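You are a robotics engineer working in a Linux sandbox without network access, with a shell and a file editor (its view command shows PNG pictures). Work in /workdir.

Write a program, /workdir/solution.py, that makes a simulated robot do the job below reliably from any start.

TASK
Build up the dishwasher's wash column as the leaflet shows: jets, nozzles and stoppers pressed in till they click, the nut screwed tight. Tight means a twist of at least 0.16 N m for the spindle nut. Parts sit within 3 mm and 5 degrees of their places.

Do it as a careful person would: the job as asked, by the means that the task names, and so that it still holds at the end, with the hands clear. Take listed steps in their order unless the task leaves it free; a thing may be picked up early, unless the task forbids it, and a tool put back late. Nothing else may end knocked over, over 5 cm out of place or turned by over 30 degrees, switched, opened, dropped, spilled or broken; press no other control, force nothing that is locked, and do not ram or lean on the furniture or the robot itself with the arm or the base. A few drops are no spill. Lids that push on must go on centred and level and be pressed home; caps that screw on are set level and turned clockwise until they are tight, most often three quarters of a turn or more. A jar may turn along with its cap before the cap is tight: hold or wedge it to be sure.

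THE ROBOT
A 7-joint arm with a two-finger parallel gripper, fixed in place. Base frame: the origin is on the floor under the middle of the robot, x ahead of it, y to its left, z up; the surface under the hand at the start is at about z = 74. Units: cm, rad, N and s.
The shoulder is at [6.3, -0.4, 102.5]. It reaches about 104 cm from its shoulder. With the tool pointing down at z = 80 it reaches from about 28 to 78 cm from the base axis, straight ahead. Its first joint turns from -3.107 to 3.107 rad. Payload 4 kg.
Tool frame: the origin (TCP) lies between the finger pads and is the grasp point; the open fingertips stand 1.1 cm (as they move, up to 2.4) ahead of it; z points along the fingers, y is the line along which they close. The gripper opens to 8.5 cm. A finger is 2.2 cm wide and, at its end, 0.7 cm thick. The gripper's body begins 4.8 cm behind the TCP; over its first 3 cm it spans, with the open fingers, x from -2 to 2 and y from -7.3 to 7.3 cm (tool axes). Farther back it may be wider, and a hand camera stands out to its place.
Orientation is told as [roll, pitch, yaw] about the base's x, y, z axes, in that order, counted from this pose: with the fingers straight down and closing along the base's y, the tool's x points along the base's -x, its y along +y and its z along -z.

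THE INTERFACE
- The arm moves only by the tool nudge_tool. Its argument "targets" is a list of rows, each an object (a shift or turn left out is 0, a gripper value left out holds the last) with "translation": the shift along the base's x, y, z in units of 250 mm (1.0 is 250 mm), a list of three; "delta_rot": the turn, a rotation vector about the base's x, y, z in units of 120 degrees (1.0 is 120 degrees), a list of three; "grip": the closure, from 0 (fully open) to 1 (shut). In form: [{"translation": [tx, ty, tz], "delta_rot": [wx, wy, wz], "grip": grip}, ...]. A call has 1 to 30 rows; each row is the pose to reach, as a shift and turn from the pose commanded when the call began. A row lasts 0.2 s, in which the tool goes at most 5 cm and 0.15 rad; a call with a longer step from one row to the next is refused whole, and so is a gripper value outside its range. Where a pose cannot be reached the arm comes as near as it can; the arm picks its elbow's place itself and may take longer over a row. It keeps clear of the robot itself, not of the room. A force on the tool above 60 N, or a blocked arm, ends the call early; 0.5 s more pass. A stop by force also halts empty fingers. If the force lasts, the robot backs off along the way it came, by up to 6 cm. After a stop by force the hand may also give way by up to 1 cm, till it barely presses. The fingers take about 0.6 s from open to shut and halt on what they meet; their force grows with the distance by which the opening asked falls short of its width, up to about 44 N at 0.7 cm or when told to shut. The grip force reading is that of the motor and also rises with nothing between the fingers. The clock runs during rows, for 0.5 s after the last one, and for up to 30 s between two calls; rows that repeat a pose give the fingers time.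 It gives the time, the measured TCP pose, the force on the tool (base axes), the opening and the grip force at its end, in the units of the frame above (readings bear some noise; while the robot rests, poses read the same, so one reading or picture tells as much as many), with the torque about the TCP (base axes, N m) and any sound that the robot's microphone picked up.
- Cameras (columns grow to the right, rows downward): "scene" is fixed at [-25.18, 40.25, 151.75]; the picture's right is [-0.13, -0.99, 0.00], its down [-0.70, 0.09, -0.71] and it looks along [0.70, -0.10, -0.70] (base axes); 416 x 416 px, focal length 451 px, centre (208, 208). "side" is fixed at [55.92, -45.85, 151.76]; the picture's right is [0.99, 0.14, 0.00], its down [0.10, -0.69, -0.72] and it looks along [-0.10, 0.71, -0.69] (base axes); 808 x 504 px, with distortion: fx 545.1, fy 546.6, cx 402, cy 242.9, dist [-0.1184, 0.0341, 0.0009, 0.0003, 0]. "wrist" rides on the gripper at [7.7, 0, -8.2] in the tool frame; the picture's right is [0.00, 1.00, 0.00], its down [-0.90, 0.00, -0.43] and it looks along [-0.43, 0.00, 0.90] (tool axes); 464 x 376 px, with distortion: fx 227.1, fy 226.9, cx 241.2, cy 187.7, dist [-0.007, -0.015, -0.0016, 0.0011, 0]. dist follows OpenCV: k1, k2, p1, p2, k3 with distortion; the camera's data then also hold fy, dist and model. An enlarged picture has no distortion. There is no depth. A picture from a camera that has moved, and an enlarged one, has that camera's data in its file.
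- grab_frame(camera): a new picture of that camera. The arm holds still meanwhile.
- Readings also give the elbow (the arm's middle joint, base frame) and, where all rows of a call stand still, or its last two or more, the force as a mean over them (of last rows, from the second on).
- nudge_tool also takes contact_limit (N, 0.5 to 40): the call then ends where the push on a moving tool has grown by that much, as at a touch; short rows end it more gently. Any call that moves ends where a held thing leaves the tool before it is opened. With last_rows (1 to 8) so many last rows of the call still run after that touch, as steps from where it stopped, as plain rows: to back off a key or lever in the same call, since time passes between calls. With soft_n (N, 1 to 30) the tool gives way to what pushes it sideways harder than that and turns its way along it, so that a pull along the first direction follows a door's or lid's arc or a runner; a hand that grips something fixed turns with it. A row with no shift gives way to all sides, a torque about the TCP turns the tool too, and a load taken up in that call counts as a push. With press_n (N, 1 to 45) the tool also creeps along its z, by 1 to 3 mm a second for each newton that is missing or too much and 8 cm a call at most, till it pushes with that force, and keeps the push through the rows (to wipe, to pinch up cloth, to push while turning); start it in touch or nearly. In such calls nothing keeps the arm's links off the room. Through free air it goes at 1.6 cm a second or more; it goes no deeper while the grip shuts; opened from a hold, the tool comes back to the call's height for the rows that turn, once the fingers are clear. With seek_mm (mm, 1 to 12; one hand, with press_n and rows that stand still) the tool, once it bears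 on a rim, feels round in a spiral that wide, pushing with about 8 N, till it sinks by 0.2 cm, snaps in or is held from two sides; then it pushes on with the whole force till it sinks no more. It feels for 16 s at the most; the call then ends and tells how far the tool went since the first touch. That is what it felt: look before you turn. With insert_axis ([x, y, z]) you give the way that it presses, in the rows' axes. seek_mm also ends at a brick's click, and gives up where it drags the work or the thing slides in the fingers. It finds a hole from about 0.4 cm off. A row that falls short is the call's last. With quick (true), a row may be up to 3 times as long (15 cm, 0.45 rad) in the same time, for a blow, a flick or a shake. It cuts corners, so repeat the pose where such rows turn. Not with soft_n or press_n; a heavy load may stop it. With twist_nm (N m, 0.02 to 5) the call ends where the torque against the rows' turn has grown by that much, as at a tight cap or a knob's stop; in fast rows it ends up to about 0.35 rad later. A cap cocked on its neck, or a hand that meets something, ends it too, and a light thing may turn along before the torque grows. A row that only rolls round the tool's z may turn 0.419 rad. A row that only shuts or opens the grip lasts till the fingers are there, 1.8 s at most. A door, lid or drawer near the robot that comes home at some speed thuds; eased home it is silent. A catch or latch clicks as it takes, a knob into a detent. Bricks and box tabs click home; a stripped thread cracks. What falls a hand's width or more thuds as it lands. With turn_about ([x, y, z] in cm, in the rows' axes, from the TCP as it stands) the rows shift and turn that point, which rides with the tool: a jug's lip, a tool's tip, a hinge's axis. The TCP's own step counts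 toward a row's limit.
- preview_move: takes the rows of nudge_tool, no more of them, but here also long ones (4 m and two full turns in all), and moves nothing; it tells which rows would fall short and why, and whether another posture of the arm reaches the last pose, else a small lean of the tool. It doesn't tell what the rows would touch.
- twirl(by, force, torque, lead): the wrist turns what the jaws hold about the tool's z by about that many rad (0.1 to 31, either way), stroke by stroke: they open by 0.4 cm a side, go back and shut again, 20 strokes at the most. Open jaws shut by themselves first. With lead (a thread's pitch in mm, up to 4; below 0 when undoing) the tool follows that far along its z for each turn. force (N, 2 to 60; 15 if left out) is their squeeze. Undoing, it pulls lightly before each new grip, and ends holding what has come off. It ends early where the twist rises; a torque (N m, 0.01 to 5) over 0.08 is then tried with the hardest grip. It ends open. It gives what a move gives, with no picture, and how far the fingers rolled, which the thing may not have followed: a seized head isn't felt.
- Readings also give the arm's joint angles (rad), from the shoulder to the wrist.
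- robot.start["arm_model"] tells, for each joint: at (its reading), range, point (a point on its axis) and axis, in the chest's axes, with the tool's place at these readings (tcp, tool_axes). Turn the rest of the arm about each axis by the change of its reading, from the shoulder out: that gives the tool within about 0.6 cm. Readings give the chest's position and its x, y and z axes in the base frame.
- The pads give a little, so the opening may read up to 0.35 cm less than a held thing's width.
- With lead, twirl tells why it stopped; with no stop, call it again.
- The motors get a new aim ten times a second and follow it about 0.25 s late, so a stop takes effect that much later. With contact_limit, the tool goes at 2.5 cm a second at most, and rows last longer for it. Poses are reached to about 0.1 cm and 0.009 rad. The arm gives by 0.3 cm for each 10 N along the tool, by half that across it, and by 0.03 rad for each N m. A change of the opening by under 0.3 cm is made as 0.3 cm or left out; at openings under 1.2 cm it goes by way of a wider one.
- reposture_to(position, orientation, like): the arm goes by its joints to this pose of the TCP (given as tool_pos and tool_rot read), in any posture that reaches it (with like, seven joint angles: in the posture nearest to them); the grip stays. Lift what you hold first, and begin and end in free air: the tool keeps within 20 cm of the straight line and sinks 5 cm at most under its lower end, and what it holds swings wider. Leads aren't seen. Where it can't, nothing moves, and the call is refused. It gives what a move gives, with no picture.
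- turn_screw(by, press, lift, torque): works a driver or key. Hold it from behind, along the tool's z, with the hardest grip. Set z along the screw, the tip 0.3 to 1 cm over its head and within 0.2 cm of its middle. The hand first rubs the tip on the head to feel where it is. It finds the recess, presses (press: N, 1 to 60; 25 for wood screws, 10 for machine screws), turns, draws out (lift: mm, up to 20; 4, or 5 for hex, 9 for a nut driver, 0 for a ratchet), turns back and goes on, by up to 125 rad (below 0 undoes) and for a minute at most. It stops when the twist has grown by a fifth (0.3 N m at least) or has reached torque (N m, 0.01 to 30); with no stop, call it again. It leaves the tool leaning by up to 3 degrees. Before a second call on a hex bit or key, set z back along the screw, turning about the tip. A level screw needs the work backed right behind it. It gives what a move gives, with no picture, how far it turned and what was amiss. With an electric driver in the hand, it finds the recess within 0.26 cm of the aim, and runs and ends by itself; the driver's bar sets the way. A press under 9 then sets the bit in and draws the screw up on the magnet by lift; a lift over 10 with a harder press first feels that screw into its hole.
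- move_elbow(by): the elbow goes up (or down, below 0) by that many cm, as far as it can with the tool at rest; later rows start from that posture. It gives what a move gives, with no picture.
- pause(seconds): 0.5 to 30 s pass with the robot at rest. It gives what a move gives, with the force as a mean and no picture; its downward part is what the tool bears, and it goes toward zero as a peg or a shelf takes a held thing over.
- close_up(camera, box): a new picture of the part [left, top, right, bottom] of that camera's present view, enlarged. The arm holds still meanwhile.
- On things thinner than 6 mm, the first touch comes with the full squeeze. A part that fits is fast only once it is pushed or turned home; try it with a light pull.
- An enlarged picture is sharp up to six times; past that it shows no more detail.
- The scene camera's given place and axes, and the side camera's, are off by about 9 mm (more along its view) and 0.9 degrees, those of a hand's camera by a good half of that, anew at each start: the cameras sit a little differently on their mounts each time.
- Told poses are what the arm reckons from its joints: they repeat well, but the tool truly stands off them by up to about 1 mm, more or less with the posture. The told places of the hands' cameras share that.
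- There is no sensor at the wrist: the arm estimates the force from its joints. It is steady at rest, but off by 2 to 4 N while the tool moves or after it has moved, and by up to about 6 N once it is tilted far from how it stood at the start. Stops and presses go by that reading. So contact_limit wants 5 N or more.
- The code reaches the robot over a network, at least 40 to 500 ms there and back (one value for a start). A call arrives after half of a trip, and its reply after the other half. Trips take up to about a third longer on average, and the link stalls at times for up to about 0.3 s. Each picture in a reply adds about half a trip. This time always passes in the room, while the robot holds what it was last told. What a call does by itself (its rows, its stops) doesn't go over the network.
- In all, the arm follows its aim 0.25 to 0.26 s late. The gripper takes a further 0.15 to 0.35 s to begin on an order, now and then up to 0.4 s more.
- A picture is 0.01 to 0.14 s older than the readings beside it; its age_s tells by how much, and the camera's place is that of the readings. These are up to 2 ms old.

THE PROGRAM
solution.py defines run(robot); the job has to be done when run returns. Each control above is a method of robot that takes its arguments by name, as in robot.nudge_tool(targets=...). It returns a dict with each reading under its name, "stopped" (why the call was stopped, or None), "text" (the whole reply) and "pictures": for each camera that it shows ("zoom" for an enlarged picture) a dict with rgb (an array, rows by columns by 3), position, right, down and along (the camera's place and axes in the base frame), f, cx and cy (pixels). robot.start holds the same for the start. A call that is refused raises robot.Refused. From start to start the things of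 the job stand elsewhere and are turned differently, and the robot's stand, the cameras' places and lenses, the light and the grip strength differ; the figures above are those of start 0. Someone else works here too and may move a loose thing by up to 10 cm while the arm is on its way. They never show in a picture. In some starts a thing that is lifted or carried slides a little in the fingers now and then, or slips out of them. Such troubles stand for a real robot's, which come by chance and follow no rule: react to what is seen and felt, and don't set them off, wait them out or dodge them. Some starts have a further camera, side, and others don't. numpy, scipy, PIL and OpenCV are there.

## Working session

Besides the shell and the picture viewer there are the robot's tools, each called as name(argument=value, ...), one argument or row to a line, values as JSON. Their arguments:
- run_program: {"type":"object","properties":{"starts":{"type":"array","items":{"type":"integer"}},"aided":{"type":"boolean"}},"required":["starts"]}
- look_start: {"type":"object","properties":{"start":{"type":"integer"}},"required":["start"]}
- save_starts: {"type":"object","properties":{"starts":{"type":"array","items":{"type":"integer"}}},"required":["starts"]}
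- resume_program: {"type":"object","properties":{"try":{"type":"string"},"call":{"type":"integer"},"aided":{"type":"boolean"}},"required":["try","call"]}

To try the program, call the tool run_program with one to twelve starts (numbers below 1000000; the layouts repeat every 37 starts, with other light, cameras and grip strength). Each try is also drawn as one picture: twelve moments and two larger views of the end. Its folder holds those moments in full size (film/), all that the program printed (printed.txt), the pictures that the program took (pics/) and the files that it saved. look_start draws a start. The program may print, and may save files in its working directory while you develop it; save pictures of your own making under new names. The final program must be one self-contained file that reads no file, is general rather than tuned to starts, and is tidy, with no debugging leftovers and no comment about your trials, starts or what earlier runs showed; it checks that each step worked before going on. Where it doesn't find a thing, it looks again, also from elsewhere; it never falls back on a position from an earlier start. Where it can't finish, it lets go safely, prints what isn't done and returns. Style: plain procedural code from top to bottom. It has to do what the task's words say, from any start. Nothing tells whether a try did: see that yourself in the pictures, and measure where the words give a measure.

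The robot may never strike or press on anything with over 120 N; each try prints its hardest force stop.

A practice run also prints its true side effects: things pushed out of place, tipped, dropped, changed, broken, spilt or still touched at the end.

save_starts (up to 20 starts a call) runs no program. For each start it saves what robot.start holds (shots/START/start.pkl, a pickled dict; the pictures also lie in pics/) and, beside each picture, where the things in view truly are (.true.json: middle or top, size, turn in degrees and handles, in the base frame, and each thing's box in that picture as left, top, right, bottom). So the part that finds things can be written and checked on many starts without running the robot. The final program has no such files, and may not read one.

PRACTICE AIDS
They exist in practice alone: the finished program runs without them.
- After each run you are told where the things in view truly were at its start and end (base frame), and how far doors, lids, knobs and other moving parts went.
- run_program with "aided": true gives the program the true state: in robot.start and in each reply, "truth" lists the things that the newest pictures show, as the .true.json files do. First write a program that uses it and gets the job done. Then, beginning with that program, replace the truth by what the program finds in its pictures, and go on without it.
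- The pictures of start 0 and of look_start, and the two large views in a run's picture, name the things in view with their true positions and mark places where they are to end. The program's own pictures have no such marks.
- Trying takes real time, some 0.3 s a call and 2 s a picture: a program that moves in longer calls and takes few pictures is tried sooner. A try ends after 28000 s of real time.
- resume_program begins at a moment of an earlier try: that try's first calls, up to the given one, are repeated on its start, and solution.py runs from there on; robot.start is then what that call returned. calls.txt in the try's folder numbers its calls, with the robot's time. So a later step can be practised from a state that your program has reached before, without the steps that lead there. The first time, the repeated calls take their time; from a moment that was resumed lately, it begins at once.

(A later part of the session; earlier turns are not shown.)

```bash
cd /workdir; cat dev/k_work.py
```

```text
# ---------------------------------------------------------------- looking after things

def screened_by(things, pos, rot):
    """A test for fit: which points of a thing at this pose lie under or behind these small parts."""
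    def hidden(view, points):
        rays, found = unit(points @ rot.T + pos - view['pos']), np.zeros(len(points), bool)
        for thing in things:
            found |= np.linalg.norm(np.cross(rays, centre_of(thing) - view['pos']), axis=1) < HOLD[thing['kind']][0] + 0.45
        return found

    return hidden


def carried():
    """The held part in the base frame."""
    held = state['held']
    return dict(held, pos=state['pos'] + state['rot'] @ held['pos'], rot=state['rot'] @ held['rot'])


def refit_arm(arm, view, yaws):
    """A mounted arm's pose as a view shows it, tried from these yaws, and the share of its outline that is seen."""
    plugs, trials = riders(arm) + ([carried()] if state['held'] else []), []
    for yaw in yaws:
        rot = turned(yaw * UP)
        trials.append(fit([view], arm['kind'], arm['pos'], rot, [0.06, 0.06, 0.03, 0.004, 0.004, 0.1], (8, 5, 3, 2, 2), hidden=screened_by(plugs, arm['pos'], rot)))
    return max(trials, key=lambda trial: trial[2])


def sight_arm(arm):
    """Looks at a mounted arm from above and notes how it is turned."""
    now, view = bearing(arm['rot'][:, 0]), look_at(arm['pos'], 22)
    edges = outline(arm['kind'], None)
    yaws = now + np.radians(np.arange(-90, 90, 0.5))
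    scores = [best_shift(view, placed(edges, arm['pos'], turned(yaw * UP)), 2)[1] for yaw in yaws]
    _, rot, share = refit_arm(arm, view, yaws[np.argsort(scores)[-3:]])
    if share < 0.3:
        raise Setback(f'the {arm["kind"]} is not seen on the spindle')
    turn_arm_model(arm, bearing(rot[:, 0]))


def swing(arm, yaw):
    """Turns a mounted arm to a yaw, with one of its ends between the fingers."""
    sight_arm(arm)
    path, width = swing_path(arm, yaw), ARM[arm['kind']]['width']
    if not path:
        raise Setback(f'the {arm["kind"]} cannot be turned')
    pos, rot = path[0]
    travel(pos + 4 * UP, rot, width + 1.6)
    expect(move(pos, step=0.5, contact_limit=8))
    set_width(width + 0.15)
    expect(follow(path[1:]))
    settle(*path[-1])
    set_width(width + 1.6)
    shift(4 * UP)
    turn_arm_model(arm, yaw)
    sight_arm(arm)


def align_arms():
    """Turns the mounted arms to lie along and across the base. Returns whether they do."""
    for _ in range(5):
        crooked = []
        for arm in mounted('wash arm') + mounted('rinse arm'):
            sight_arm(arm)
            now = bearing(arm['rot'][:, 0])
            turn = wrap(2 * (proper_yaw(arm['kind']) - now)) / 2
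            crooked += [(arm, now + turn)] if abs(turn) > 0.011 else []
        if not crooked:
            return True
        for arm, yaw in crooked:
            if swing_path(arm, yaw):
                swing(arm, yaw)
    return False


def lose(part):
    """Notes that a part is no longer where it was thought to be."""
    state['things'] = others(part)
    state['last seen'].append((part['kind'], centre_of(part)))


def search(kind):
    """Looks for a missing part: first round the place where one was last seen, then all over the table."""
    for _, place in [entry for entry in state['last seen'] if entry[0] == kind][::-1]:
        place = np.r_[place[:2], state['table'] + 1]
        for span in (14, 30):
            view = look_at(place, span) if not loose(kind) else None
            for fallen in (False, True) if view else []:
                find_in([view], kind, fallen, tries=2)
    state['last seen'] = [entry for entry in state['last seen'] if entry[0] != kind]
    for radius, spread in ((58, 1.04), (44, 1.3), (66, 0.9)):
        if not loose(kind):
            views = survey(azimuth(state['column']['pos']), spread, radius)
            for fallen in (False, True):
                find_in(views, kind, fallen, tries=4)
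    if not loose(kind):
        raise Unfinished(f'no {kind} is to be found')


# ---------------------------------------------------------------- taking and laying down

def refit_loose(part, reach):
    """A part as a picture from here shows it near its known place, or None if it doesn't lie there like that."""
    kind, view = part['kind'], picture_of(centre_of(part), 18 if part['kind'] in ARM else 8)
    offset = match(view, kind, part['pos'], part['rot'], reach)[0]
    pos, rot, share = fit([view], kind, part['pos'], part['rot'], [reach, reach, 0.005, 0.01, 0.01, 0.1], (7, 5, 3, 2, 2), shifts=[offset])
    return dict(part, pos=pos, rot=rot) if share > 0.45 else None


def picture_of_held():
    kind = state['held']['kind']
    return picture_of(centre_of(carried()), 12 if kind in ARM else 3.5 + 1.5 * HOLD[kind][0])


def refit_held(view, play, axes, reach=0.0):
    """The held part as the view shows it, free by play along the first and last of the axes, and its outline's share."""
    part = carried()
    offsets = [match(view, part['kind'], part['pos'], part['rot'], reach)[0]] if reach else None
    pos, rot, share = fit([view], part['kind'], part['pos'], part['rot'], [play[0], 0.02, play[1], 0.002, play[2], 0.002], (7, 5, 3, 2, 2), axes, offsets)
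    return in_hand(dict(part, pos=pos, rot=rot), state['pos'], state['rot'], part['width']), share


def touch_down(grip, pos):
    """Lowers the open fingers till they touch the ground. Returns by how much that is higher than was thought."""
    ground = pos[2] + grip['floor'] - grip['pos'][2] + (tip_reach(grip['opening']) - tip_reach(grip['held']['width'])) * abs(grip['rot'][2, 2])
    expect(move(np.r_[pos[:2], ground + 0.4], step=0.5, contact_limit=8))
    touched = shift(-0.75 * UP, step=0.08, contact_limit=5)['stopped']
    if state['pos'][2] > ground + 0.28:
        raise Setback('a finger met something')
    return state['pos'][2] - ground if touched else 0.0


def take(grip):
    """Picks a part up. It is looked at once more from just above, and again when the fingers have shut."""
    part, rot, width = grip['part'], grip['rot'], grip['held']['width']
    part['tried'] = part.get('tried', []) + [rot]
    travel(grip['pos'] + 3.5 * UP, rot, grip['opening'])
    seen = refit_loose(part, 1.0)
    if not seen:
        lose(part)
        raise Setback(f'the {part["kind"]} is not where it was')
    moved, turn = centre_of(seen) - centre_of(part), turn_between(part['rot'], seen['rot'])[2]
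    part.update(seen)
    if np.linalg.norm(moved) > 0.4 or abs(turn) > 0.1:
        part['tried'].pop()
        raise Setback(f'the {part["kind"]} has moved')
    pos = centre_of(part) + turned(turn * UP) @ (grip['pos'] + moved - centre_of(part))
    rot = turned(turn * UP) @ rot
    settle(pos + 3 * UP, rot)
    if grip['pos'][2] - grip['floor'] < 0.12:
        rise = touch_down(grip, pos) * UP
        pos, part['pos'] = pos + rise, part['pos'] + rise
    else:
        expect(move(pos, step=0.5, contact_limit=8))
    settle(pos, rot)
    set_width(width - 0.3 if part['kind'] == 'cup' else 0)
    if not (width - 0.45 if grip['for_seat'] else 0.5 * width) < state['width'] < width + 0.4:
        set_width(grip['opening'])
        lose(part)
        raise Setback(f'the fingers missed the {part["kind"]}')
    state['things'], state['held'] = others(part), in_hand(part, state['pos'], state['rot'], state['width'] + 0.1)
    if grip['for_seat']:
        view, axes = picture_of_held(), turned(heading_of(rot) * UP)
        state['held'] = refit_held(view, [0.2, 0.003, 0.02], axes)[0]
        state['as taken'] = state['held'], refit_held(view, [0.3, 0.3, 0.1], axes)[0]
    shift(3 * UP, step=1.5)


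def check_hold():
    """Looks at the held part and notes how far it has slid in the fingers since it was taken."""
    taken, seemed = state['as taken']
    view, before = picture_of_held(), state['held']
    now, share = max((refit_held(view, [0.3, 0.3, 0.1], state['rot'], reach) for reach in (0.0, 1.2)), key=lambda trial: trial[1])
    if share < 0.3:
        raise Setback(f'the {now["kind"]} is not seen in the fingers')
    turn = turn_between(seemed['rot'], now['rot'])
    if np.linalg.norm(now['pos'] - seemed['pos']) > 0.15 or np.linalg.norm(turn) > 0.07:
        state['held'] = dict(now, pos=now['pos'] + taken['pos'] - seemed['pos'], rot=turned(turn) @ taken['rot'])
    return np.linalg.norm(state['held']['pos'] - before['pos']) < 0.15 and abs(upright_lean(state['held']) - upright_lean(before)) < 0.05


def let_go(rise=3.5):
    """Opens the fingers a little and lifts them. Returns the part as it was let go."""
    part = carried()
    set_width(part['width'] + 0.9)
    state['held'] = state['as taken'] = None
    shift(rise * UP, step=2)
    return dict(kind=part['kind'], pos=part['pos'], rot=part['rot'])


def park():
    """Lays the held part down on a clear place, and looks at how it has come to rest."""
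    way = parking(state['held'], parking_places(), room_map(state['things'], 0.8))
    if not way:
        raise Unfinished(f'there is no place to lay the {state["held"]["kind"]} down')
    travel(way['pos'] + 2 * UP, way['rot'])
    shift(-2.5 * UP, step=0.2, contact_limit=5)
    shift(0.1 * UP)
    part = let_go()
    found = examine(part['kind'], centre_of(part), bearing(part['rot'][:, 0]), [])
    if found:
        state['things'].append(dict(found, parked=True))
    else:
        lose(part)


# ---------------------------------------------------------------- mounting

def mouth(seat):
    """How far over its seat a part begins to go in."""
    kind = seat['kind']
    if on_spindle(kind):
        return state['column']['pos'][2] + SPINDLE_HEIGHT - seat['pos'][2] + (ARM[kind]['depth'] if kind in ARM else 0)
    return -PROFILE[kind][0][1] if kind in PLUGS else WELL_DEPTH


def sight_hole(seat):
    """Where a hole of a mounted arm is, seen in a picture from here, so that the errors of hand and camera drop out."""
    arm = seat['mounted']
    turns = np.array([0, -0.15, 0.15, -0.3, 0.3, -0.5, 0.5, -0.75, 0.75, -1.0, 1.0]) / abs(seat['spot'][0])
    pos, rot, share = refit_arm(arm, picture_of(seat['pos'], 13), bearing(arm['rot'][:, 0]) + turns)
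    if share < 0.35:
        sight_arm(arm)
        raise Setback(f'the {arm["kind"]} has turned')
    turn_arm_model(arm, bearing(rot[:, 0]))
    seat['pos'] = arm['pos'] + arm['rot'] @ seat['spot']
    return pos + rot @ seat['spot']


def feel_in(way):
    """Lowers the held part into its seat, and tries a little to each side where it meets the rim.

    Returns the hand's position with the part on its seat, or None if it has not gone in.
    """
    seat, rot, kind = way['seat'], way['rot'], way['seat']['kind']
    entered = mouth(seat) - sag(seat) - (0.2 if kind == 'nut' else 0.35 if kind in PLUGS else 0.8)
    over = seat['pos'] - rot @ state['held']['pos'] + (mouth(seat) + 1.5) * UP
    travel(over, rot)
    for ahead, aside in TRIALS:
        if not check_hold():
            raise Setback(f'the {kind} has slid in the fingers')
        place = sight_hole(seat) if kind in PLUGS else seat['pos']
        pos = place - rot @ state['held']['pos'] + ahead * flat(heading_of(rot)) + aside * rot[:, 1]
        settle(pos + (mouth(seat) + 0.5) * UP, rot)
        shift(-min(1.5, mouth(seat)) * UP, step=0.2, contact_limit=7)
        if not state['reply']['stopped']:
            lowest = way['short'] if way['short'] and kind not in PLUGS else -sag(seat) - 0.6
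            move(pos + lowest * UP, step=0.2 if kind in PLUGS else 0.5, contact_limit=7)
        if state['width'] < state['held']['width'] - 0.5:
            raise Setback(f'the {kind} has left the fingers')
        if 'snap' in state['heard'] or state['pos'][2] < pos[2] + entered:
            return pos
        move(np.r_[state['pos'][:2], over[2]], rot)
    return None


def press():
    """Pushes straight down till a plug clicks home, or with as much force as that could take. Returns whether it clicked."""
    if 'snap' not in state['heard']:
        shift(-2.0 * UP, step=0.1, contact_limit=24)
    return 'snap' in state['heard']


def press_with_fingertips(seat):
    """Presses a plug that stands in its hole home from above."""
    top = seat['pos'] + (max(z for _, z in PROFILE[seat['kind']]) + tip_reach(0)) * UP
    heading = min(bearing(seat['mounted']['rot'][:, 0]) + np.pi / 2 * np.array([1, 3]), key=lambda a: abs(wrap(a - azimuth(top))))
    travel(top + 1.5 * UP, attitude(heading), 0)
    shift(-3 * UP, step=0.2, contact_limit=7)
    clicked = press()
    move(top + 0.3 * UP, attitude(heading), step=0.3)
    shift(3 * UP)
    return clicked


def sits(seat, reach=0.3):
    """Whether a picture from here shows a part upright on this seat."""
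    kind = seat['kind']
    view = picture_of(centre_of(seat), 20 if kind in ARM else 8)
    pos, rot, share = fit([view], kind, seat['pos'], seat['rot'], [0.05, 0.05, 0.3, 0.05, 0.05, 0.05], (9, 7, 5, 3, 2))
    return share > 0.3 and np.linalg.norm(pos - seat['pos']) < reach and rot[2, 2] > 0.996


def tighten(seat):
    """Screws the nut down till the twist rises. The hand starts with the nut between its fingers."""
    level, rot = state['held']['pos'][2], state['aim'][1]
    state['held'] = None
    for _ in range(12):
        reply = act('twirl', by=2 * np.pi, force=25, torque=NUT_TWIST, lead=NUT_PITCH)
        if reply['stopped'] and 'torque' in reply['stopped']:
            break
        settle(np.r_[seat['pos'][:2], max(state['pos'][2], seat['pos'][2] + level)], rot)
    tight = bool(reply['stopped']) and state['pos'][2] - level < seat['pos'][2] + 0.45
    set_width(5)
    shift(4 * UP)
    return tight


def put_on_seat(way):
    """Mounts the held part, and notes it as mounted once that is checked."""
    seat, kind = way['seat'], way['seat']['kind']
    state['heard'] = ''
    pos = feel_in(way)
    if pos is None:
        park()
        return
    if kind == 'nut':
        done = tighten(seat)
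    elif kind in PLUGS:
        done = press()
        move(pos + (0 if done else way['short']) * UP, way['rot'], step=0.25)
        let_go()
        done = done or sits(seat, 0.7) and press_with_fingertips(seat)
    else:
        shift(0.1 * UP)
        let_go()
        done = sits(seat)
    if done:
        state['things'].append(seat)
    else:
        lose(seat)
    if done and kind in ARM:
        sight_arm(seat)


def regain():
    """After a setback: notes whether the part is still held, and lifts the hand clear."""
    if state['held'] and state['width'] < state['held']['width'] - (0.25 if state['held']['kind'] == 'cup' else 0.5):
        lose(carried())
        state['held'] = state['as taken'] = None
    shift(3 * UP, step=1.5)


def mount(kind):
    """Finds a part of this kind, and keeps at it till it is mounted."""
    count, setbacks = len(mounted(kind)), 0
    for _ in range(16):
        try:
            if not state['held']:
                setbacks = 0
                if not loose(kind):
                    search(kind)
                grip, arm, yaw = plan(kind)
                if not grip:
                    raise Unfinished(f'the {kind} lies where the hand cannot take it')
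                if arm:
                    swing(arm, yaw)
                    continue
                take(grip)
            way = seating(state['held'], seat_maps(kind)) if state['as taken'] and setbacks < 3 else None
            if way:
                put_on_seat(way)
            else:
                park()
        except Setback:
            setbacks += 1
            regain()
        if len(mounted(kind)) > count:
            return
    raise Unfinished(f'the {kind} could not be mounted')
```

```bash
cd /workdir; cat dev/m_run.py dev/z_exp.py dev/p8.py dev/bx.sh
```

```text
# ---------------------------------------------------------------- the job

def get_bearings():
    """Finds the column, calibrates the hand's camera on it, and finds the trays and the parts."""
    scene = act('grab_frame', camera='scene')['pictures']['scene']
    middle = scene['position'] + scene['along'] * (state['table'] - scene['position'][2]) / scene['along'][2]
    note_lens(act('grab_frame', camera='wrist')['pictures']['wrist'])
    straighten_arm()
    edges = outline('column', None)
    for radius in (58, 48, 64):
        views = survey(azimuth(middle), 1.04, radius)
        finds = spot(views, window(middle, 44, 0.4), edges[edges[:, 2] == 0], state['table'] + BLOCK[2], np.radians(np.arange(0, 360, 4)), 0.35, 5)
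        column = finds and dict(kind='column', pos=finds[0][1], rot=turned(finds[0][2] * UP))
        if column:
            trios = [stereo_views(azimuth(column['pos']) + turn) for turn in (-0.6, 0, 0.6)]
            if calibrate(column, views):
                break
    else:
        raise Unfinished('the base is not to be found')
    state.update(column=column, things=[column, dict(column, kind='spindle')])
    views = [corrected(view, state['camera error']) for view in views]
    points = np.vstack([stereo_points([corrected(view, state['camera error']) for view in trio]) for trio in trios])
    for kind in TRAY:
        tray = find_tray(views, kind)
        state['things'] += [tray] if tray else []
    map_clutter(points)
    for kind in COUNT:
        find_in(views, kind)
        map_clutter(points)


def build():
    get_bearings()
    for kind in LEAFLET:
        if kind == 'nut':
            align_arms()
        mount(kind)
    if not align_arms():
        raise Unfinished('the arms are not in line with the base')


# ---- experiment scaffolding
import pickle, traceback, time
LOG, OUT = [], []
np.set_printoptions(precision=2, suppress=True, linewidth=250)
def say(*a):
    OUT.append('%5.0f %3d ' % (state['reply']['t'], state['calls']) + ' '.join('%.2f' % x if isinstance(x, (float, np.floating)) else str(x) for x in a))
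def brief(tag, r=None):
    r = r or state['reply']
    say(tag, 'p', r['tool_pos'], 'F', r['force'], 'w', r['width'], r['grip_force'], 'stop', (r['stopped'] or '')[:50], r.get('heard', ''))
def keep(tag, v):
    d = {k: x for k, x in v.items() if k not in ('smooth', 'rgb') and not isinstance(k, tuple)}
    d.update(tag=tag, p=state['pos'], R=state['rot'], width=state['width'], jpg=cv2.imencode('.jpg', v['rgb'], [1, 95])[1], held=state['held'], n=len(LOG))
    LOG.append(d)
    return v
def snapshot():
    return pickle.loads(pickle.dumps({k: v for k, v in state.items() if not isinstance(k, tuple) and k not in ('robot', 'reply', 'clutter')}))
def fixed_shot(tag, point, span, cam='scene'):
    aim = state['aim']
    if cam not in state: state[cam] = act('grab_frame', camera=cam)['pictures'][cam]
    c = state[cam]
    q = np.array(point, float) - c['position']
    z = q @ c['along']
    u = np.array([c['cx'] + c['f'] * (q @ c['right']) / z, c['cy'] + c['f'] * (q @ c['down']) / z])
    size = np.array(c['rgb'].shape[1::-1], float)
    half = size / 2 * max(span * c['f'] / z / size[0], 1 / 6)
    u = np.clip(u, half, size - half)
    r = act('close_up', camera=cam, box=np.r_[u - half, u + half].tolist())
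    state['aim'] = aim
    return keep(tag, r['pictures']['zoom'])
def wrap_call(name, before=None, after=None):
    f = globals()[name]
    def g(*a, **k):
        old = state.get('tag'); state['tag'] = name if name not in ('act', 'picture_of', 'fit', 'travel', 'look_at', 'picture_of_held') else old
        try:
            if before: before(*a, **k)
            r = f(*a, **k)
            if after: after(r, *a, **k)
            return r
        except Setback as e:
            if not hasattr(e, 'told'): e.told = 1; say('!! SETBACK in', name, str(e)[:150], state['pos'], 'w', state['width'], state['reply']['joint angles'], '#%d' % len(LOG))
            raise
        finally:
            state['tag'] = old
    globals()[name] = g
deg = lambda a: '%.0f' % np.degrees(a)
def _act(r, name, **k):
    state['calls'] += 1
    if name == 'twirl': brief('  twirl', r)
    elif name == 'nudge_tool' and (r['stopped'] or r.get('heard')): brief('   .%s %s' % (state['tag'], k.get('contact_limit', '')), r)
def _fit(r, views, kind, pos, rot, *a, **k):
    if state['tag'] in ('refit_loose', 'refit_held', 'sits'):
        say('    fit', state['tag'], kind, 'share', float(r[2]), 'd', r[0] - pos, 'turn', np.degrees(turn_between(rot, r[1])).round(0), '#%d' % (len(LOG) - 1))
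        LOG[-1].setdefault('fits', []).append((kind, r[0], r[1]))
    elif 'jpg' in LOG[-1]: LOG[-1]['last'] = (kind, r[0], r[1])
def _arm(r, arm, view, yaws):
    say('    arm', arm['kind'], 'share', float(r[2]), 'd', r[0] - arm['pos'], 'dyaw %.2f' % np.degrees(wrap(bearing(r[1][:, 0]) - bearing(arm['rot'][:, 0]))), 'off %.2f' % np.degrees(wrap(2 * (bearing(r[1][:, 0]) - proper_yaw(arm['kind']))) / 2), '#%d' % (len(LOG) - 1))
    LOG[-1]['fits'] = [(arm['kind'], r[0], r[1])]
def _plan(r, kind):
    g, arm, yaw = r
    if g: say('  plan', kind, 'seat' if g['for_seat'] else 'PARK', centre_of(g['part']), 'tilt', deg(np.arccos(g['part']['rot'][2, 2])), 'lean', deg(lean_of(g['rot'])), deg(lean_of(g['way']['rot'])), 'head', deg(wrap(heading_of(g['rot']) - azimuth(g['pos']))), 'w', g['held']['width'], g['opening'], 'cost', g['cost'], g['way']['cost'], 'short', g['way'].get('short', ''), 'SWING %s' % deg(wrap(yaw - bearing(arm['rot'][:, 0]))) if arm else '')
def _mount(kind):
    say('MOUNT', kind); LOG.append(dict(tag='state', kind=kind, call=state['calls'], state=snapshot()))
def _ident(t, views, kind, centre, reach):
    say('  identify', kind, centre, 'share', float(t[1]), t[0] and centre_of(t[0]), t[0] and t[0]['rot'][:, 2], '#%d' % (len(LOG) - 1))
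    LOG[-1]['ask'] = (kind, centre)
    if t[0]: LOG[-1]['fits'] = [(kind, t[0]['pos'], t[0]['rot'])]
def instrument():
    wrap_call('act', after=_act)
    wrap_call('picture_of', after=lambda v, *a: keep(state['tag'], v))
    wrap_call('fit', after=_fit); wrap_call('refit_arm', after=_arm); wrap_call('plan', after=_plan); wrap_call('mount', before=_mount); wrap_call('identify', after=_ident)
    wrap_call('touch_down', after=lambda r, *a: say('   rise', float(r)))
    wrap_call('take', after=lambda r, g: say('   taken w', state['width'], 'held', state['held']['pos'], 'lean', deg(upright_lean(state['held']))))
    wrap_call('feel_in', before=lambda w: say('  seat', w['seat']['spot'], 'lean', deg(lean_of(w['rot'])), 'head', deg(wrap(heading_of(w['rot']) - azimuth(w['seat']['pos']))), 'short', float(w['short'])),
              after=lambda r, w: say('   fed', 'NO' if r is None else 'h %.2f sag %.2f' % (state['pos'][2] - r[2], sag(w['seat'])), state['heard']))
    wrap_call('press', after=lambda r: say('   press', r, state['pos'][2], state['reply']['force']))
    wrap_call('sits', after=lambda r, *a: say('   sits', r))
    wrap_call('tighten', after=lambda r, *a: say('   tight', r))
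    wrap_call('calibrate', after=lambda r, c, v: say('cal', r, state['camera error'], c['pos']))
    for n in ('search', 'swing', 'park', 'press_with_fingertips', 'align_arms', 'regain'): wrap_call(n, before=lambda *a, n=n: say('  >', n))
    for n in ('refit_loose', 'refit_held', 'check_hold', 'sight_hole', 'sight_arm', 'survey', 'stereo_views', 'examine', 'travel', 'put_on_seat'): wrap_call(n)
def begin(robot):
    state.update({'robot': robot, 'camera error': np.zeros(6), 'heard': '', 'things': [], 'held': None, 'as taken': None, 'last seen': [], 'table': 74.0, 'room': window(SHOULDER, 110, 0.4), 'calls': 0})
    state['clutter'] = np.full(state['room']['size'], 94, np.float32)
    take_readings(robot.start)
def run(robot):
    try:
        begin(robot); instrument()
        experiment(robot)
        say('DONE')
    except Exception as e:
        say('ENDED', repr(e) if isinstance(e, (Unfinished, Setback)) else traceback.format_exc()); print(OUT[-1][-400:])
    try: fixed_shot('end', state['column']['pos'] + 5 * UP, 40)
    except Exception: pass
    LOG.append(dict(tag='state', kind='end', state=snapshot(), clutter=state['clutter']))
    for d in LOG:
        if d['tag'] in ('stereo_views', 'calibrate'): d.pop('jpg', None)
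    pickle.dump(LOG, open('log.pkl', 'wb'))
    open('out.txt', 'w').write('\n'.join(OUT) + '\n')
def experiment(robot):
    build()
#!/bin/bash
cd /workdir; cat dev/[a-y]_*.py dev/z_exp.py dev/$1 > solution.py; python3 -c "import ast;ast.parse(open('solution.py').read())"
```

```bash
cd /workdir; cat dev/c_pic.py dev/e_cal.py dev/f_look.py
```

```text
# ---------------------------------------------------------------- pictures

def as_view(picture):
    """A picture with its camera's place as told, and as corrected by the calibration."""
    left, _, right = np.linalg.svd(np.stack([picture['right'], picture['down'], picture['along']], 1))
    view = dict(picture, told=(np.array(picture['position'], float), left @ right), hand=(state['pos'], state['rot']),
                width=state['width'], smooth=cv2.GaussianBlur(picture['rgb'].astype(np.float32), (0, 0), 1.0))
    return corrected(view, state['camera error'])


def corrected(view, error):
    pos, rot = view['told']
    return dict(view, pos=pos + rot @ error[:3], rot=rot @ turned(error[3:]))


def project(view, points):
    local = (np.asarray(points, float) - view['pos']) @ view['rot']
    depth = np.maximum(local[..., 2], 1e-3)
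    return np.stack([view['cx'] - 0.5 + view['f'] * local[..., 0] / depth,
                     view['cy'] - 0.5 + view['f'] * local[..., 1] / depth], -1)


def sight_lines(view, pixels):
    x, y = np.moveaxis((np.asarray(pixels, float) + 0.5 - [view['cx'], view['cy']]) / view['f'], -1, 0)
    return unit(np.stack([x, y, np.ones_like(x)], -1) @ view['rot'].T)


def on_level(view, pixels, z):
    rays = sight_lines(view, pixels)
    return view['pos'] + rays * ((z - view['pos'][2]) / rays[..., 2])[..., None]


def in_picture(view, pixels, margin=0):
    height, width = view['rgb'].shape[:2]
    return np.all((pixels >= margin) & (pixels <= [width - 1 - margin, height - 1 - margin]), -1)


def sample(image, pixels):
    pixels = np.clip(pixels, -9, 9999).astype(np.float32)
    return cv2.remap(image, pixels[..., 0], pixels[..., 1], cv2.INTER_LINEAR)


def pixels_and_normals(view, edges):
    pixels = project(view, edges[:, :3])
    along = unit(project(view, edges[:, :3] + 0.01 * edges[:, 3:]) - pixels + 1e-9)
    return pixels, along[:, ::-1] * [1, -1]


def snap(view, edges, reach, shift=0):
    """For each edge sample: the picture's nearest clear edge, its normal and a weight."""
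    pixels, normals = pixels_and_normals(view, edges)
    pixels = pixels + shift
    steps = np.arange(-int(reach) - 3, int(reach) + 4)
    strip = sum(sample(view['smooth'], pixels[:, None] + steps[:, None] * normals[:, None] + aside * (normals[:, ::-1] * [-1, 1])[:, None])
                for aside in (-1.5, 0, 1.5)) / 3
    slope = np.linalg.norm(strip[:, 2:] - strip[:, :-2], axis=-1) / 2
    middle, steps = slope[:, 1:-1], steps[2:-2]
    merit = np.sqrt(middle) * (middle >= slope[:, :-2]) * (middle > slope[:, 2:]) * np.exp(-0.5 * (steps / reach) ** 2)
    best, rows = merit.argmax(1), np.arange(len(edges))
    before, peak, after = (slope[rows, best + k] for k in range(3))
    offset = steps[best] + np.clip(0.5 * (before - after) / np.minimum(before - 2 * peak + after, -1e-6), -0.5, 0.5)
    weight = np.clip((peak - 1.0) / 3, 0, 1) * (merit.max(1) > 0) * in_picture(view, pixels, reach + 4)
    return pixels + offset[:, None] * normals, normals, weight


def best_shift(view, edges, reach, stride=2):
    """The shift in the picture that lays the edge samples best on its edges, and how well (0 to 1)."""
    if ('grain', stride) not in view:
        soft = cv2.GaussianBlur(view['smooth'], (0, 0), 0.5 * stride)
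        dx, dy = (cv2.Sobel(soft, cv2.CV_32F, *order)[::stride, ::stride] / 8 for order in ((1, 0), (0, 1)))
        scale = (dx * dx + dy * dy).sum(-1) + 4
        view['grain', stride] = np.dstack([(dx * dx - dy * dy).sum(-1) / scale, 2 * (dx * dy).sum(-1) / scale])
    pixels, normals = pixels_and_normals(view, edges)
    count = int(reach / stride)
    cells = np.round(pixels / stride).astype(int)
    grain = cv2.copyMakeBorder(view['grain', stride], *[2 * count] * 4, cv2.BORDER_CONSTANT)
    total = np.zeros((2 * count + 1, 2 * count + 1), np.float32)
    for (x, y), (nx, ny) in zip(cells + count, normals):
        patch = grain[y:y + 2 * count + 1, x:x + 2 * count + 1]
        if min(x, y) >= 0 and patch.shape[:2] == total.shape:
            total += patch[..., 0] * np.float32(nx * nx - ny * ny) + patch[..., 1] * np.float32(2 * nx * ny)
    y, x = np.unravel_index(total.argmax(), total.shape)
    return stride * np.array([x - count, y - count]), total.max() / len(edges)


def behind_fingers(view, points):
    """Which points the fingers hide in a picture of the hand's camera."""
    pos, rot = view['hand']
    eye, local = (view['pos'] - pos) @ rot, (points - pos) @ rot
    hidden = np.zeros(len(points), bool)
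    for low, high in hand_boxes(view['width'], 0.3)[:FINGER_BOXES]:
        near, far = np.sort([(low - 0.04 - eye) / (local - eye + 1e-9), (high + 0.04 - eye) / (local - eye + 1e-9)], 0)
        hidden |= near.max(1) < np.minimum(far.min(1), 1)
    return hidden


def seen_edges(view, kind, pos, rot, hidden=None):
    """The edge samples of a thing that show in the view, in the thing's own frame."""
    edges = outline(kind, (view['pos'] - pos) @ rot)
    points = edges[:, :3] @ rot.T + pos
    keep = ~behind_fingers(view, points) & in_picture(view, project(view, points), 6)
    return edges[keep if hidden is None else keep & ~hidden(view, edges[:, :3])]


def fit(views, kind, pos, rot, play, reaches=(5, 3, 2, 2), axes=np.eye(3), shifts=None, hidden=None, slack=1e-4):
    """Lays a thing's outline on the edges in the views.

    play tells how far it may be from the given pose, in shifts along and turns about the axes, and
    slack how far each camera may be off. Returns the pose and the share of the outline that the pictures bear out.
    """
    stiffness = 1 / np.r_[play, [slack] * 2 * len(views)] ** 2
    change, start_pos, start_rot, share = np.zeros(len(stiffness)), pos, rot, 0.0

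    def aside(number):
        return views[number]['rot'][:, :2] @ change[6 + 2 * number:8 + 2 * number]

    for index, reach in enumerate(reaches):
        marks = []
        for number, view in enumerate(views):
            edges = seen_edges(view, kind, pos, rot, hidden)
            if len(edges) > 4:
                shift = shifts[number] if shifts and index == 0 else 0
                marks.append((number, edges[:, :3], *snap(view, placed(edges, pos + aside(number), rot), reach, shift)))
        if not marks:
            return pos, rot, 0.0
        for tolerance in (20 * reach if shifts and index == 0 else reach, reach / 2, reach / 3):
            rows, errors = [], []
            for number, points, found, normals, _ in marks:
                view, lever = views[number], points @ rot.T
                pixels = project(view, pos + aside(number) + lever)
                slope = np.stack([((project(view, pos + aside(number) + lever + 0.01 * way) - pixels) * normals).sum(1) * 100 for way in axes.T], 1)
                rows.append(np.hstack([slope, np.cross(lever @ axes, slope), np.kron(np.eye(len(views))[number], slope @ axes.T @ view['rot'][:, :2])]))
                errors.append(((found - pixels) * normals).sum(1))
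            rows, errors, clear = np.vstack(rows), np.concatenate(errors), np.concatenate([m[4] for m in marks])
            weights = 0.3 * clear / (1 + (errors / tolerance) ** 2) ** 2
            change += np.linalg.solve(rows.T @ (weights[:, None] * rows) + np.diag(stiffness), rows.T @ (weights * errors) - stiffness * change)
            pos, rot = start_pos + axes @ change[:3], turned(axes @ change[3:6]) @ start_rot
        share = np.mean(clear * (np.abs(errors) < 1.2))
    return pos, rot, share


# ---------------------------------------------------------------- calibration

def pad_edges(view, side):
    """The outline of one open pad's flank, which the hand's camera sees."""
    edges = np.vstack([segment((1.1, side * 4.4, 0.66), (1.1, side * 4.85, 0.66), 0.02)]
                      + [segment((1.1, side * y, 0.5), (1.1, side * y, -1.3), 0.1) for y in (4.435, 4.935)])
    return placed(edges, *view['hand'])


def solve_camera(pad_views, column_views, pos, yaw):
    """The hand camera's mounting error and the column's pose, from pictures of the pads and of the column.

    Returns them in one vector, and the share of the edges that they fit.
    """
    guess = np.r_[state['camera error'], pos, yaw]

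    def outlines(x):
        column = placed(outline('column', None), x[6:9], turned(x[9] * UP))
        return ([(view, pad_edges(view, side), 2.0) for view, side in pad_views]
                + [(view, column, 1.0) for view in column_views])

    def misses(x, marks):
        return np.concatenate([((project(corrected(view, x[:6]), edges[:, :3]) - found) * normals).sum(1) * weight * trust
                               for (view, edges, trust), (found, normals, weight) in zip(outlines(x), marks)]
                              + [x[:3], x[3:6] * 60] + [[(x[8] - pos[2]) * 10]] * 100)

    for index, reach in enumerate((4, 4, 3, 2, 2)):
        marks = []
        for view, edges, trust in outlines(guess):
            view = corrected(view, guess[:6])
            marks.append(snap(view, edges, reach, best_shift(view, edges, view['f'] / (8 if trust > 1 else 15))[0] if index == 0 else 0))
        result = least_squares(misses, guess, args=(marks,), loss='soft_l1' if index == 0 else 'cauchy', x_scale='jac')
        guess = result.x
    return guess, np.mean(np.abs(result.fun[result.fun != 0]) < 1.2)


# ---------------------------------------------------------------- telling how a part lies

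def colour_mask(rgb, kind):
    """How much each pixel has of a part's colour, from 0 to 1."""
    r, g, b = np.moveaxis(rgb.astype(np.float32), -1, 0)
    share = {'jet': lambda: (b - np.maximum(r, 0.75 * g + 0.25 * r)) / (b + 20) - 0.22,
             'stopper': lambda: (r - g - 1.5 * np.abs(g - b)) / (r + 20) - 0.27,
             'bung': lambda: (g - np.maximum(r, 1.15 * b)) / (g + 20) - 0.14,
             'nozzle': lambda: (np.minimum(r, 1.15 * g) - b - np.maximum(r - 1.5 * g, 0)) / (r + 20) - 0.36}['nozzle' if kind == 'bush' else kind]()
    return np.clip(share * 8 + 0.5, 0, 1)


def middle_of(kind):
    return (PROFILE[kind][0][1] + max(z for _, z in PROFILE[kind])) / 2


def centre_of(thing):
    return thing['pos'] + (middle_of(thing['kind']) * thing['rot'][:, 2] if thing['kind'] in PROFILE else 0)


def silhouette_shift(view, kind, pos, rot, reach, stride=4):
    """The shift in the picture that lays a coloured part's silhouette best on its colour, and how well (0 to 1)."""
    if ('colour', kind) not in view:
        mask = cv2.resize(colour_mask(view['smooth'], kind), None, fx=1 / stride, fy=1 / stride, interpolation=cv2.INTER_AREA)
        view['colour', kind] = cv2.copyMakeBorder(mask, *[200] * 4, cv2.BORDER_CONSTANT)
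    rims = [(project(view, circle(0, 0, z, r, 16)[:, :3] @ rot.T + pos) + 0.5) / stride - 0.5 for r, z in PROFILE[kind]]
    low, high = np.floor(np.min(rims, (0, 1))).astype(int) - 6, np.ceil(np.max(rims, (0, 1))).astype(int) + 7
    shape = np.zeros((high - low)[::-1], np.uint8)
    for pair in zip(rims, rims[1:]):
        cv2.fillConvexPoly(shape, cv2.convexHull(np.int32((np.vstack(pair) - low) * 16)), 1, shift=4)
    border, count = cv2.dilate(shape, np.ones((11, 11), np.uint8)) - shape, min(int(reach / stride), 80)
    patch = view['colour', kind][max(low[1] + 200 - count, 0):high[1] + 200 + count, max(low[0] + 200 - count, 0):high[0] + 200 + count]
    if patch.shape != (shape.shape[0] + 2 * count, shape.shape[1] + 2 * count):
        return np.zeros(2), 0.0
    inner, outer = (cv2.matchTemplate(patch, part.astype(np.float32), cv2.TM_CCORR) for part in (shape, border))
    overlap = inner / (shape.sum() + np.maximum(outer, 0))
    y, x = np.unravel_index(overlap.argmax(), overlap.shape)
    return stride * np.array([x - count, y - count]), overlap.max()


def match(view, kind, pos, rot, reach):
    """The shift in the picture, of up to reach cm, at which a thing is best seen, and how well."""
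    reach = reach * view['f'] / np.linalg.norm(pos - view['pos'])
    if kind in COLOURED:
        return silhouette_shift(view, kind, pos, rot, reach)
    edges = seen_edges(view, kind, pos, rot)
    return best_shift(view, placed(edges, pos, rot), reach) if len(edges) > 8 else (np.zeros(2), 0.0)


def identify(views, kind, centre, reach):
    """Tries the ways that a turned part may rest near the centre. Returns the thing and its outline's share."""
    ways = [UP] + ([] if kind in TWO_SIDED else [-UP]) + [flat(a) for a in np.arange(0, np.pi * (1 if kind in TWO_SIDED else 2), np.pi / 12)]
    slanted = [unit(flat(a) + side * UP) for a in np.arange(0, 2 * np.pi, np.pi / 9) for side in (-2.5, -1, -0.4, 0.4, 1, 2.5)]
    best = (None, 0.0)
    for axes in (ways, slanted):
        trials = []
        for axis in axes:
            pos, rot = centre - middle_of(kind) * axis, frame_along(axis)
            shifts, scores = zip(*[match(view, kind, pos, rot, reach) for view in views])
            trials.append((np.mean(scores), shifts, pos, rot))
        for _, shifts, pos, rot in sorted(trials, key=lambda trial: -trial[0])[:3]:
            pos, rot, share = fit(views, kind, pos, rot, [reach] * 3 + [0.2] * 3, (7, 5, 3, 2, 2), shifts=shifts, slack=0.03)
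            share -= 0.1 * (1 - rot[2, 2]) * (kind == 'cup')
            if share > best[1]:
                best = (dict(kind=kind, pos=pos, rot=rot), share)
        if best[1] > 0.75:
            break
    return best
```

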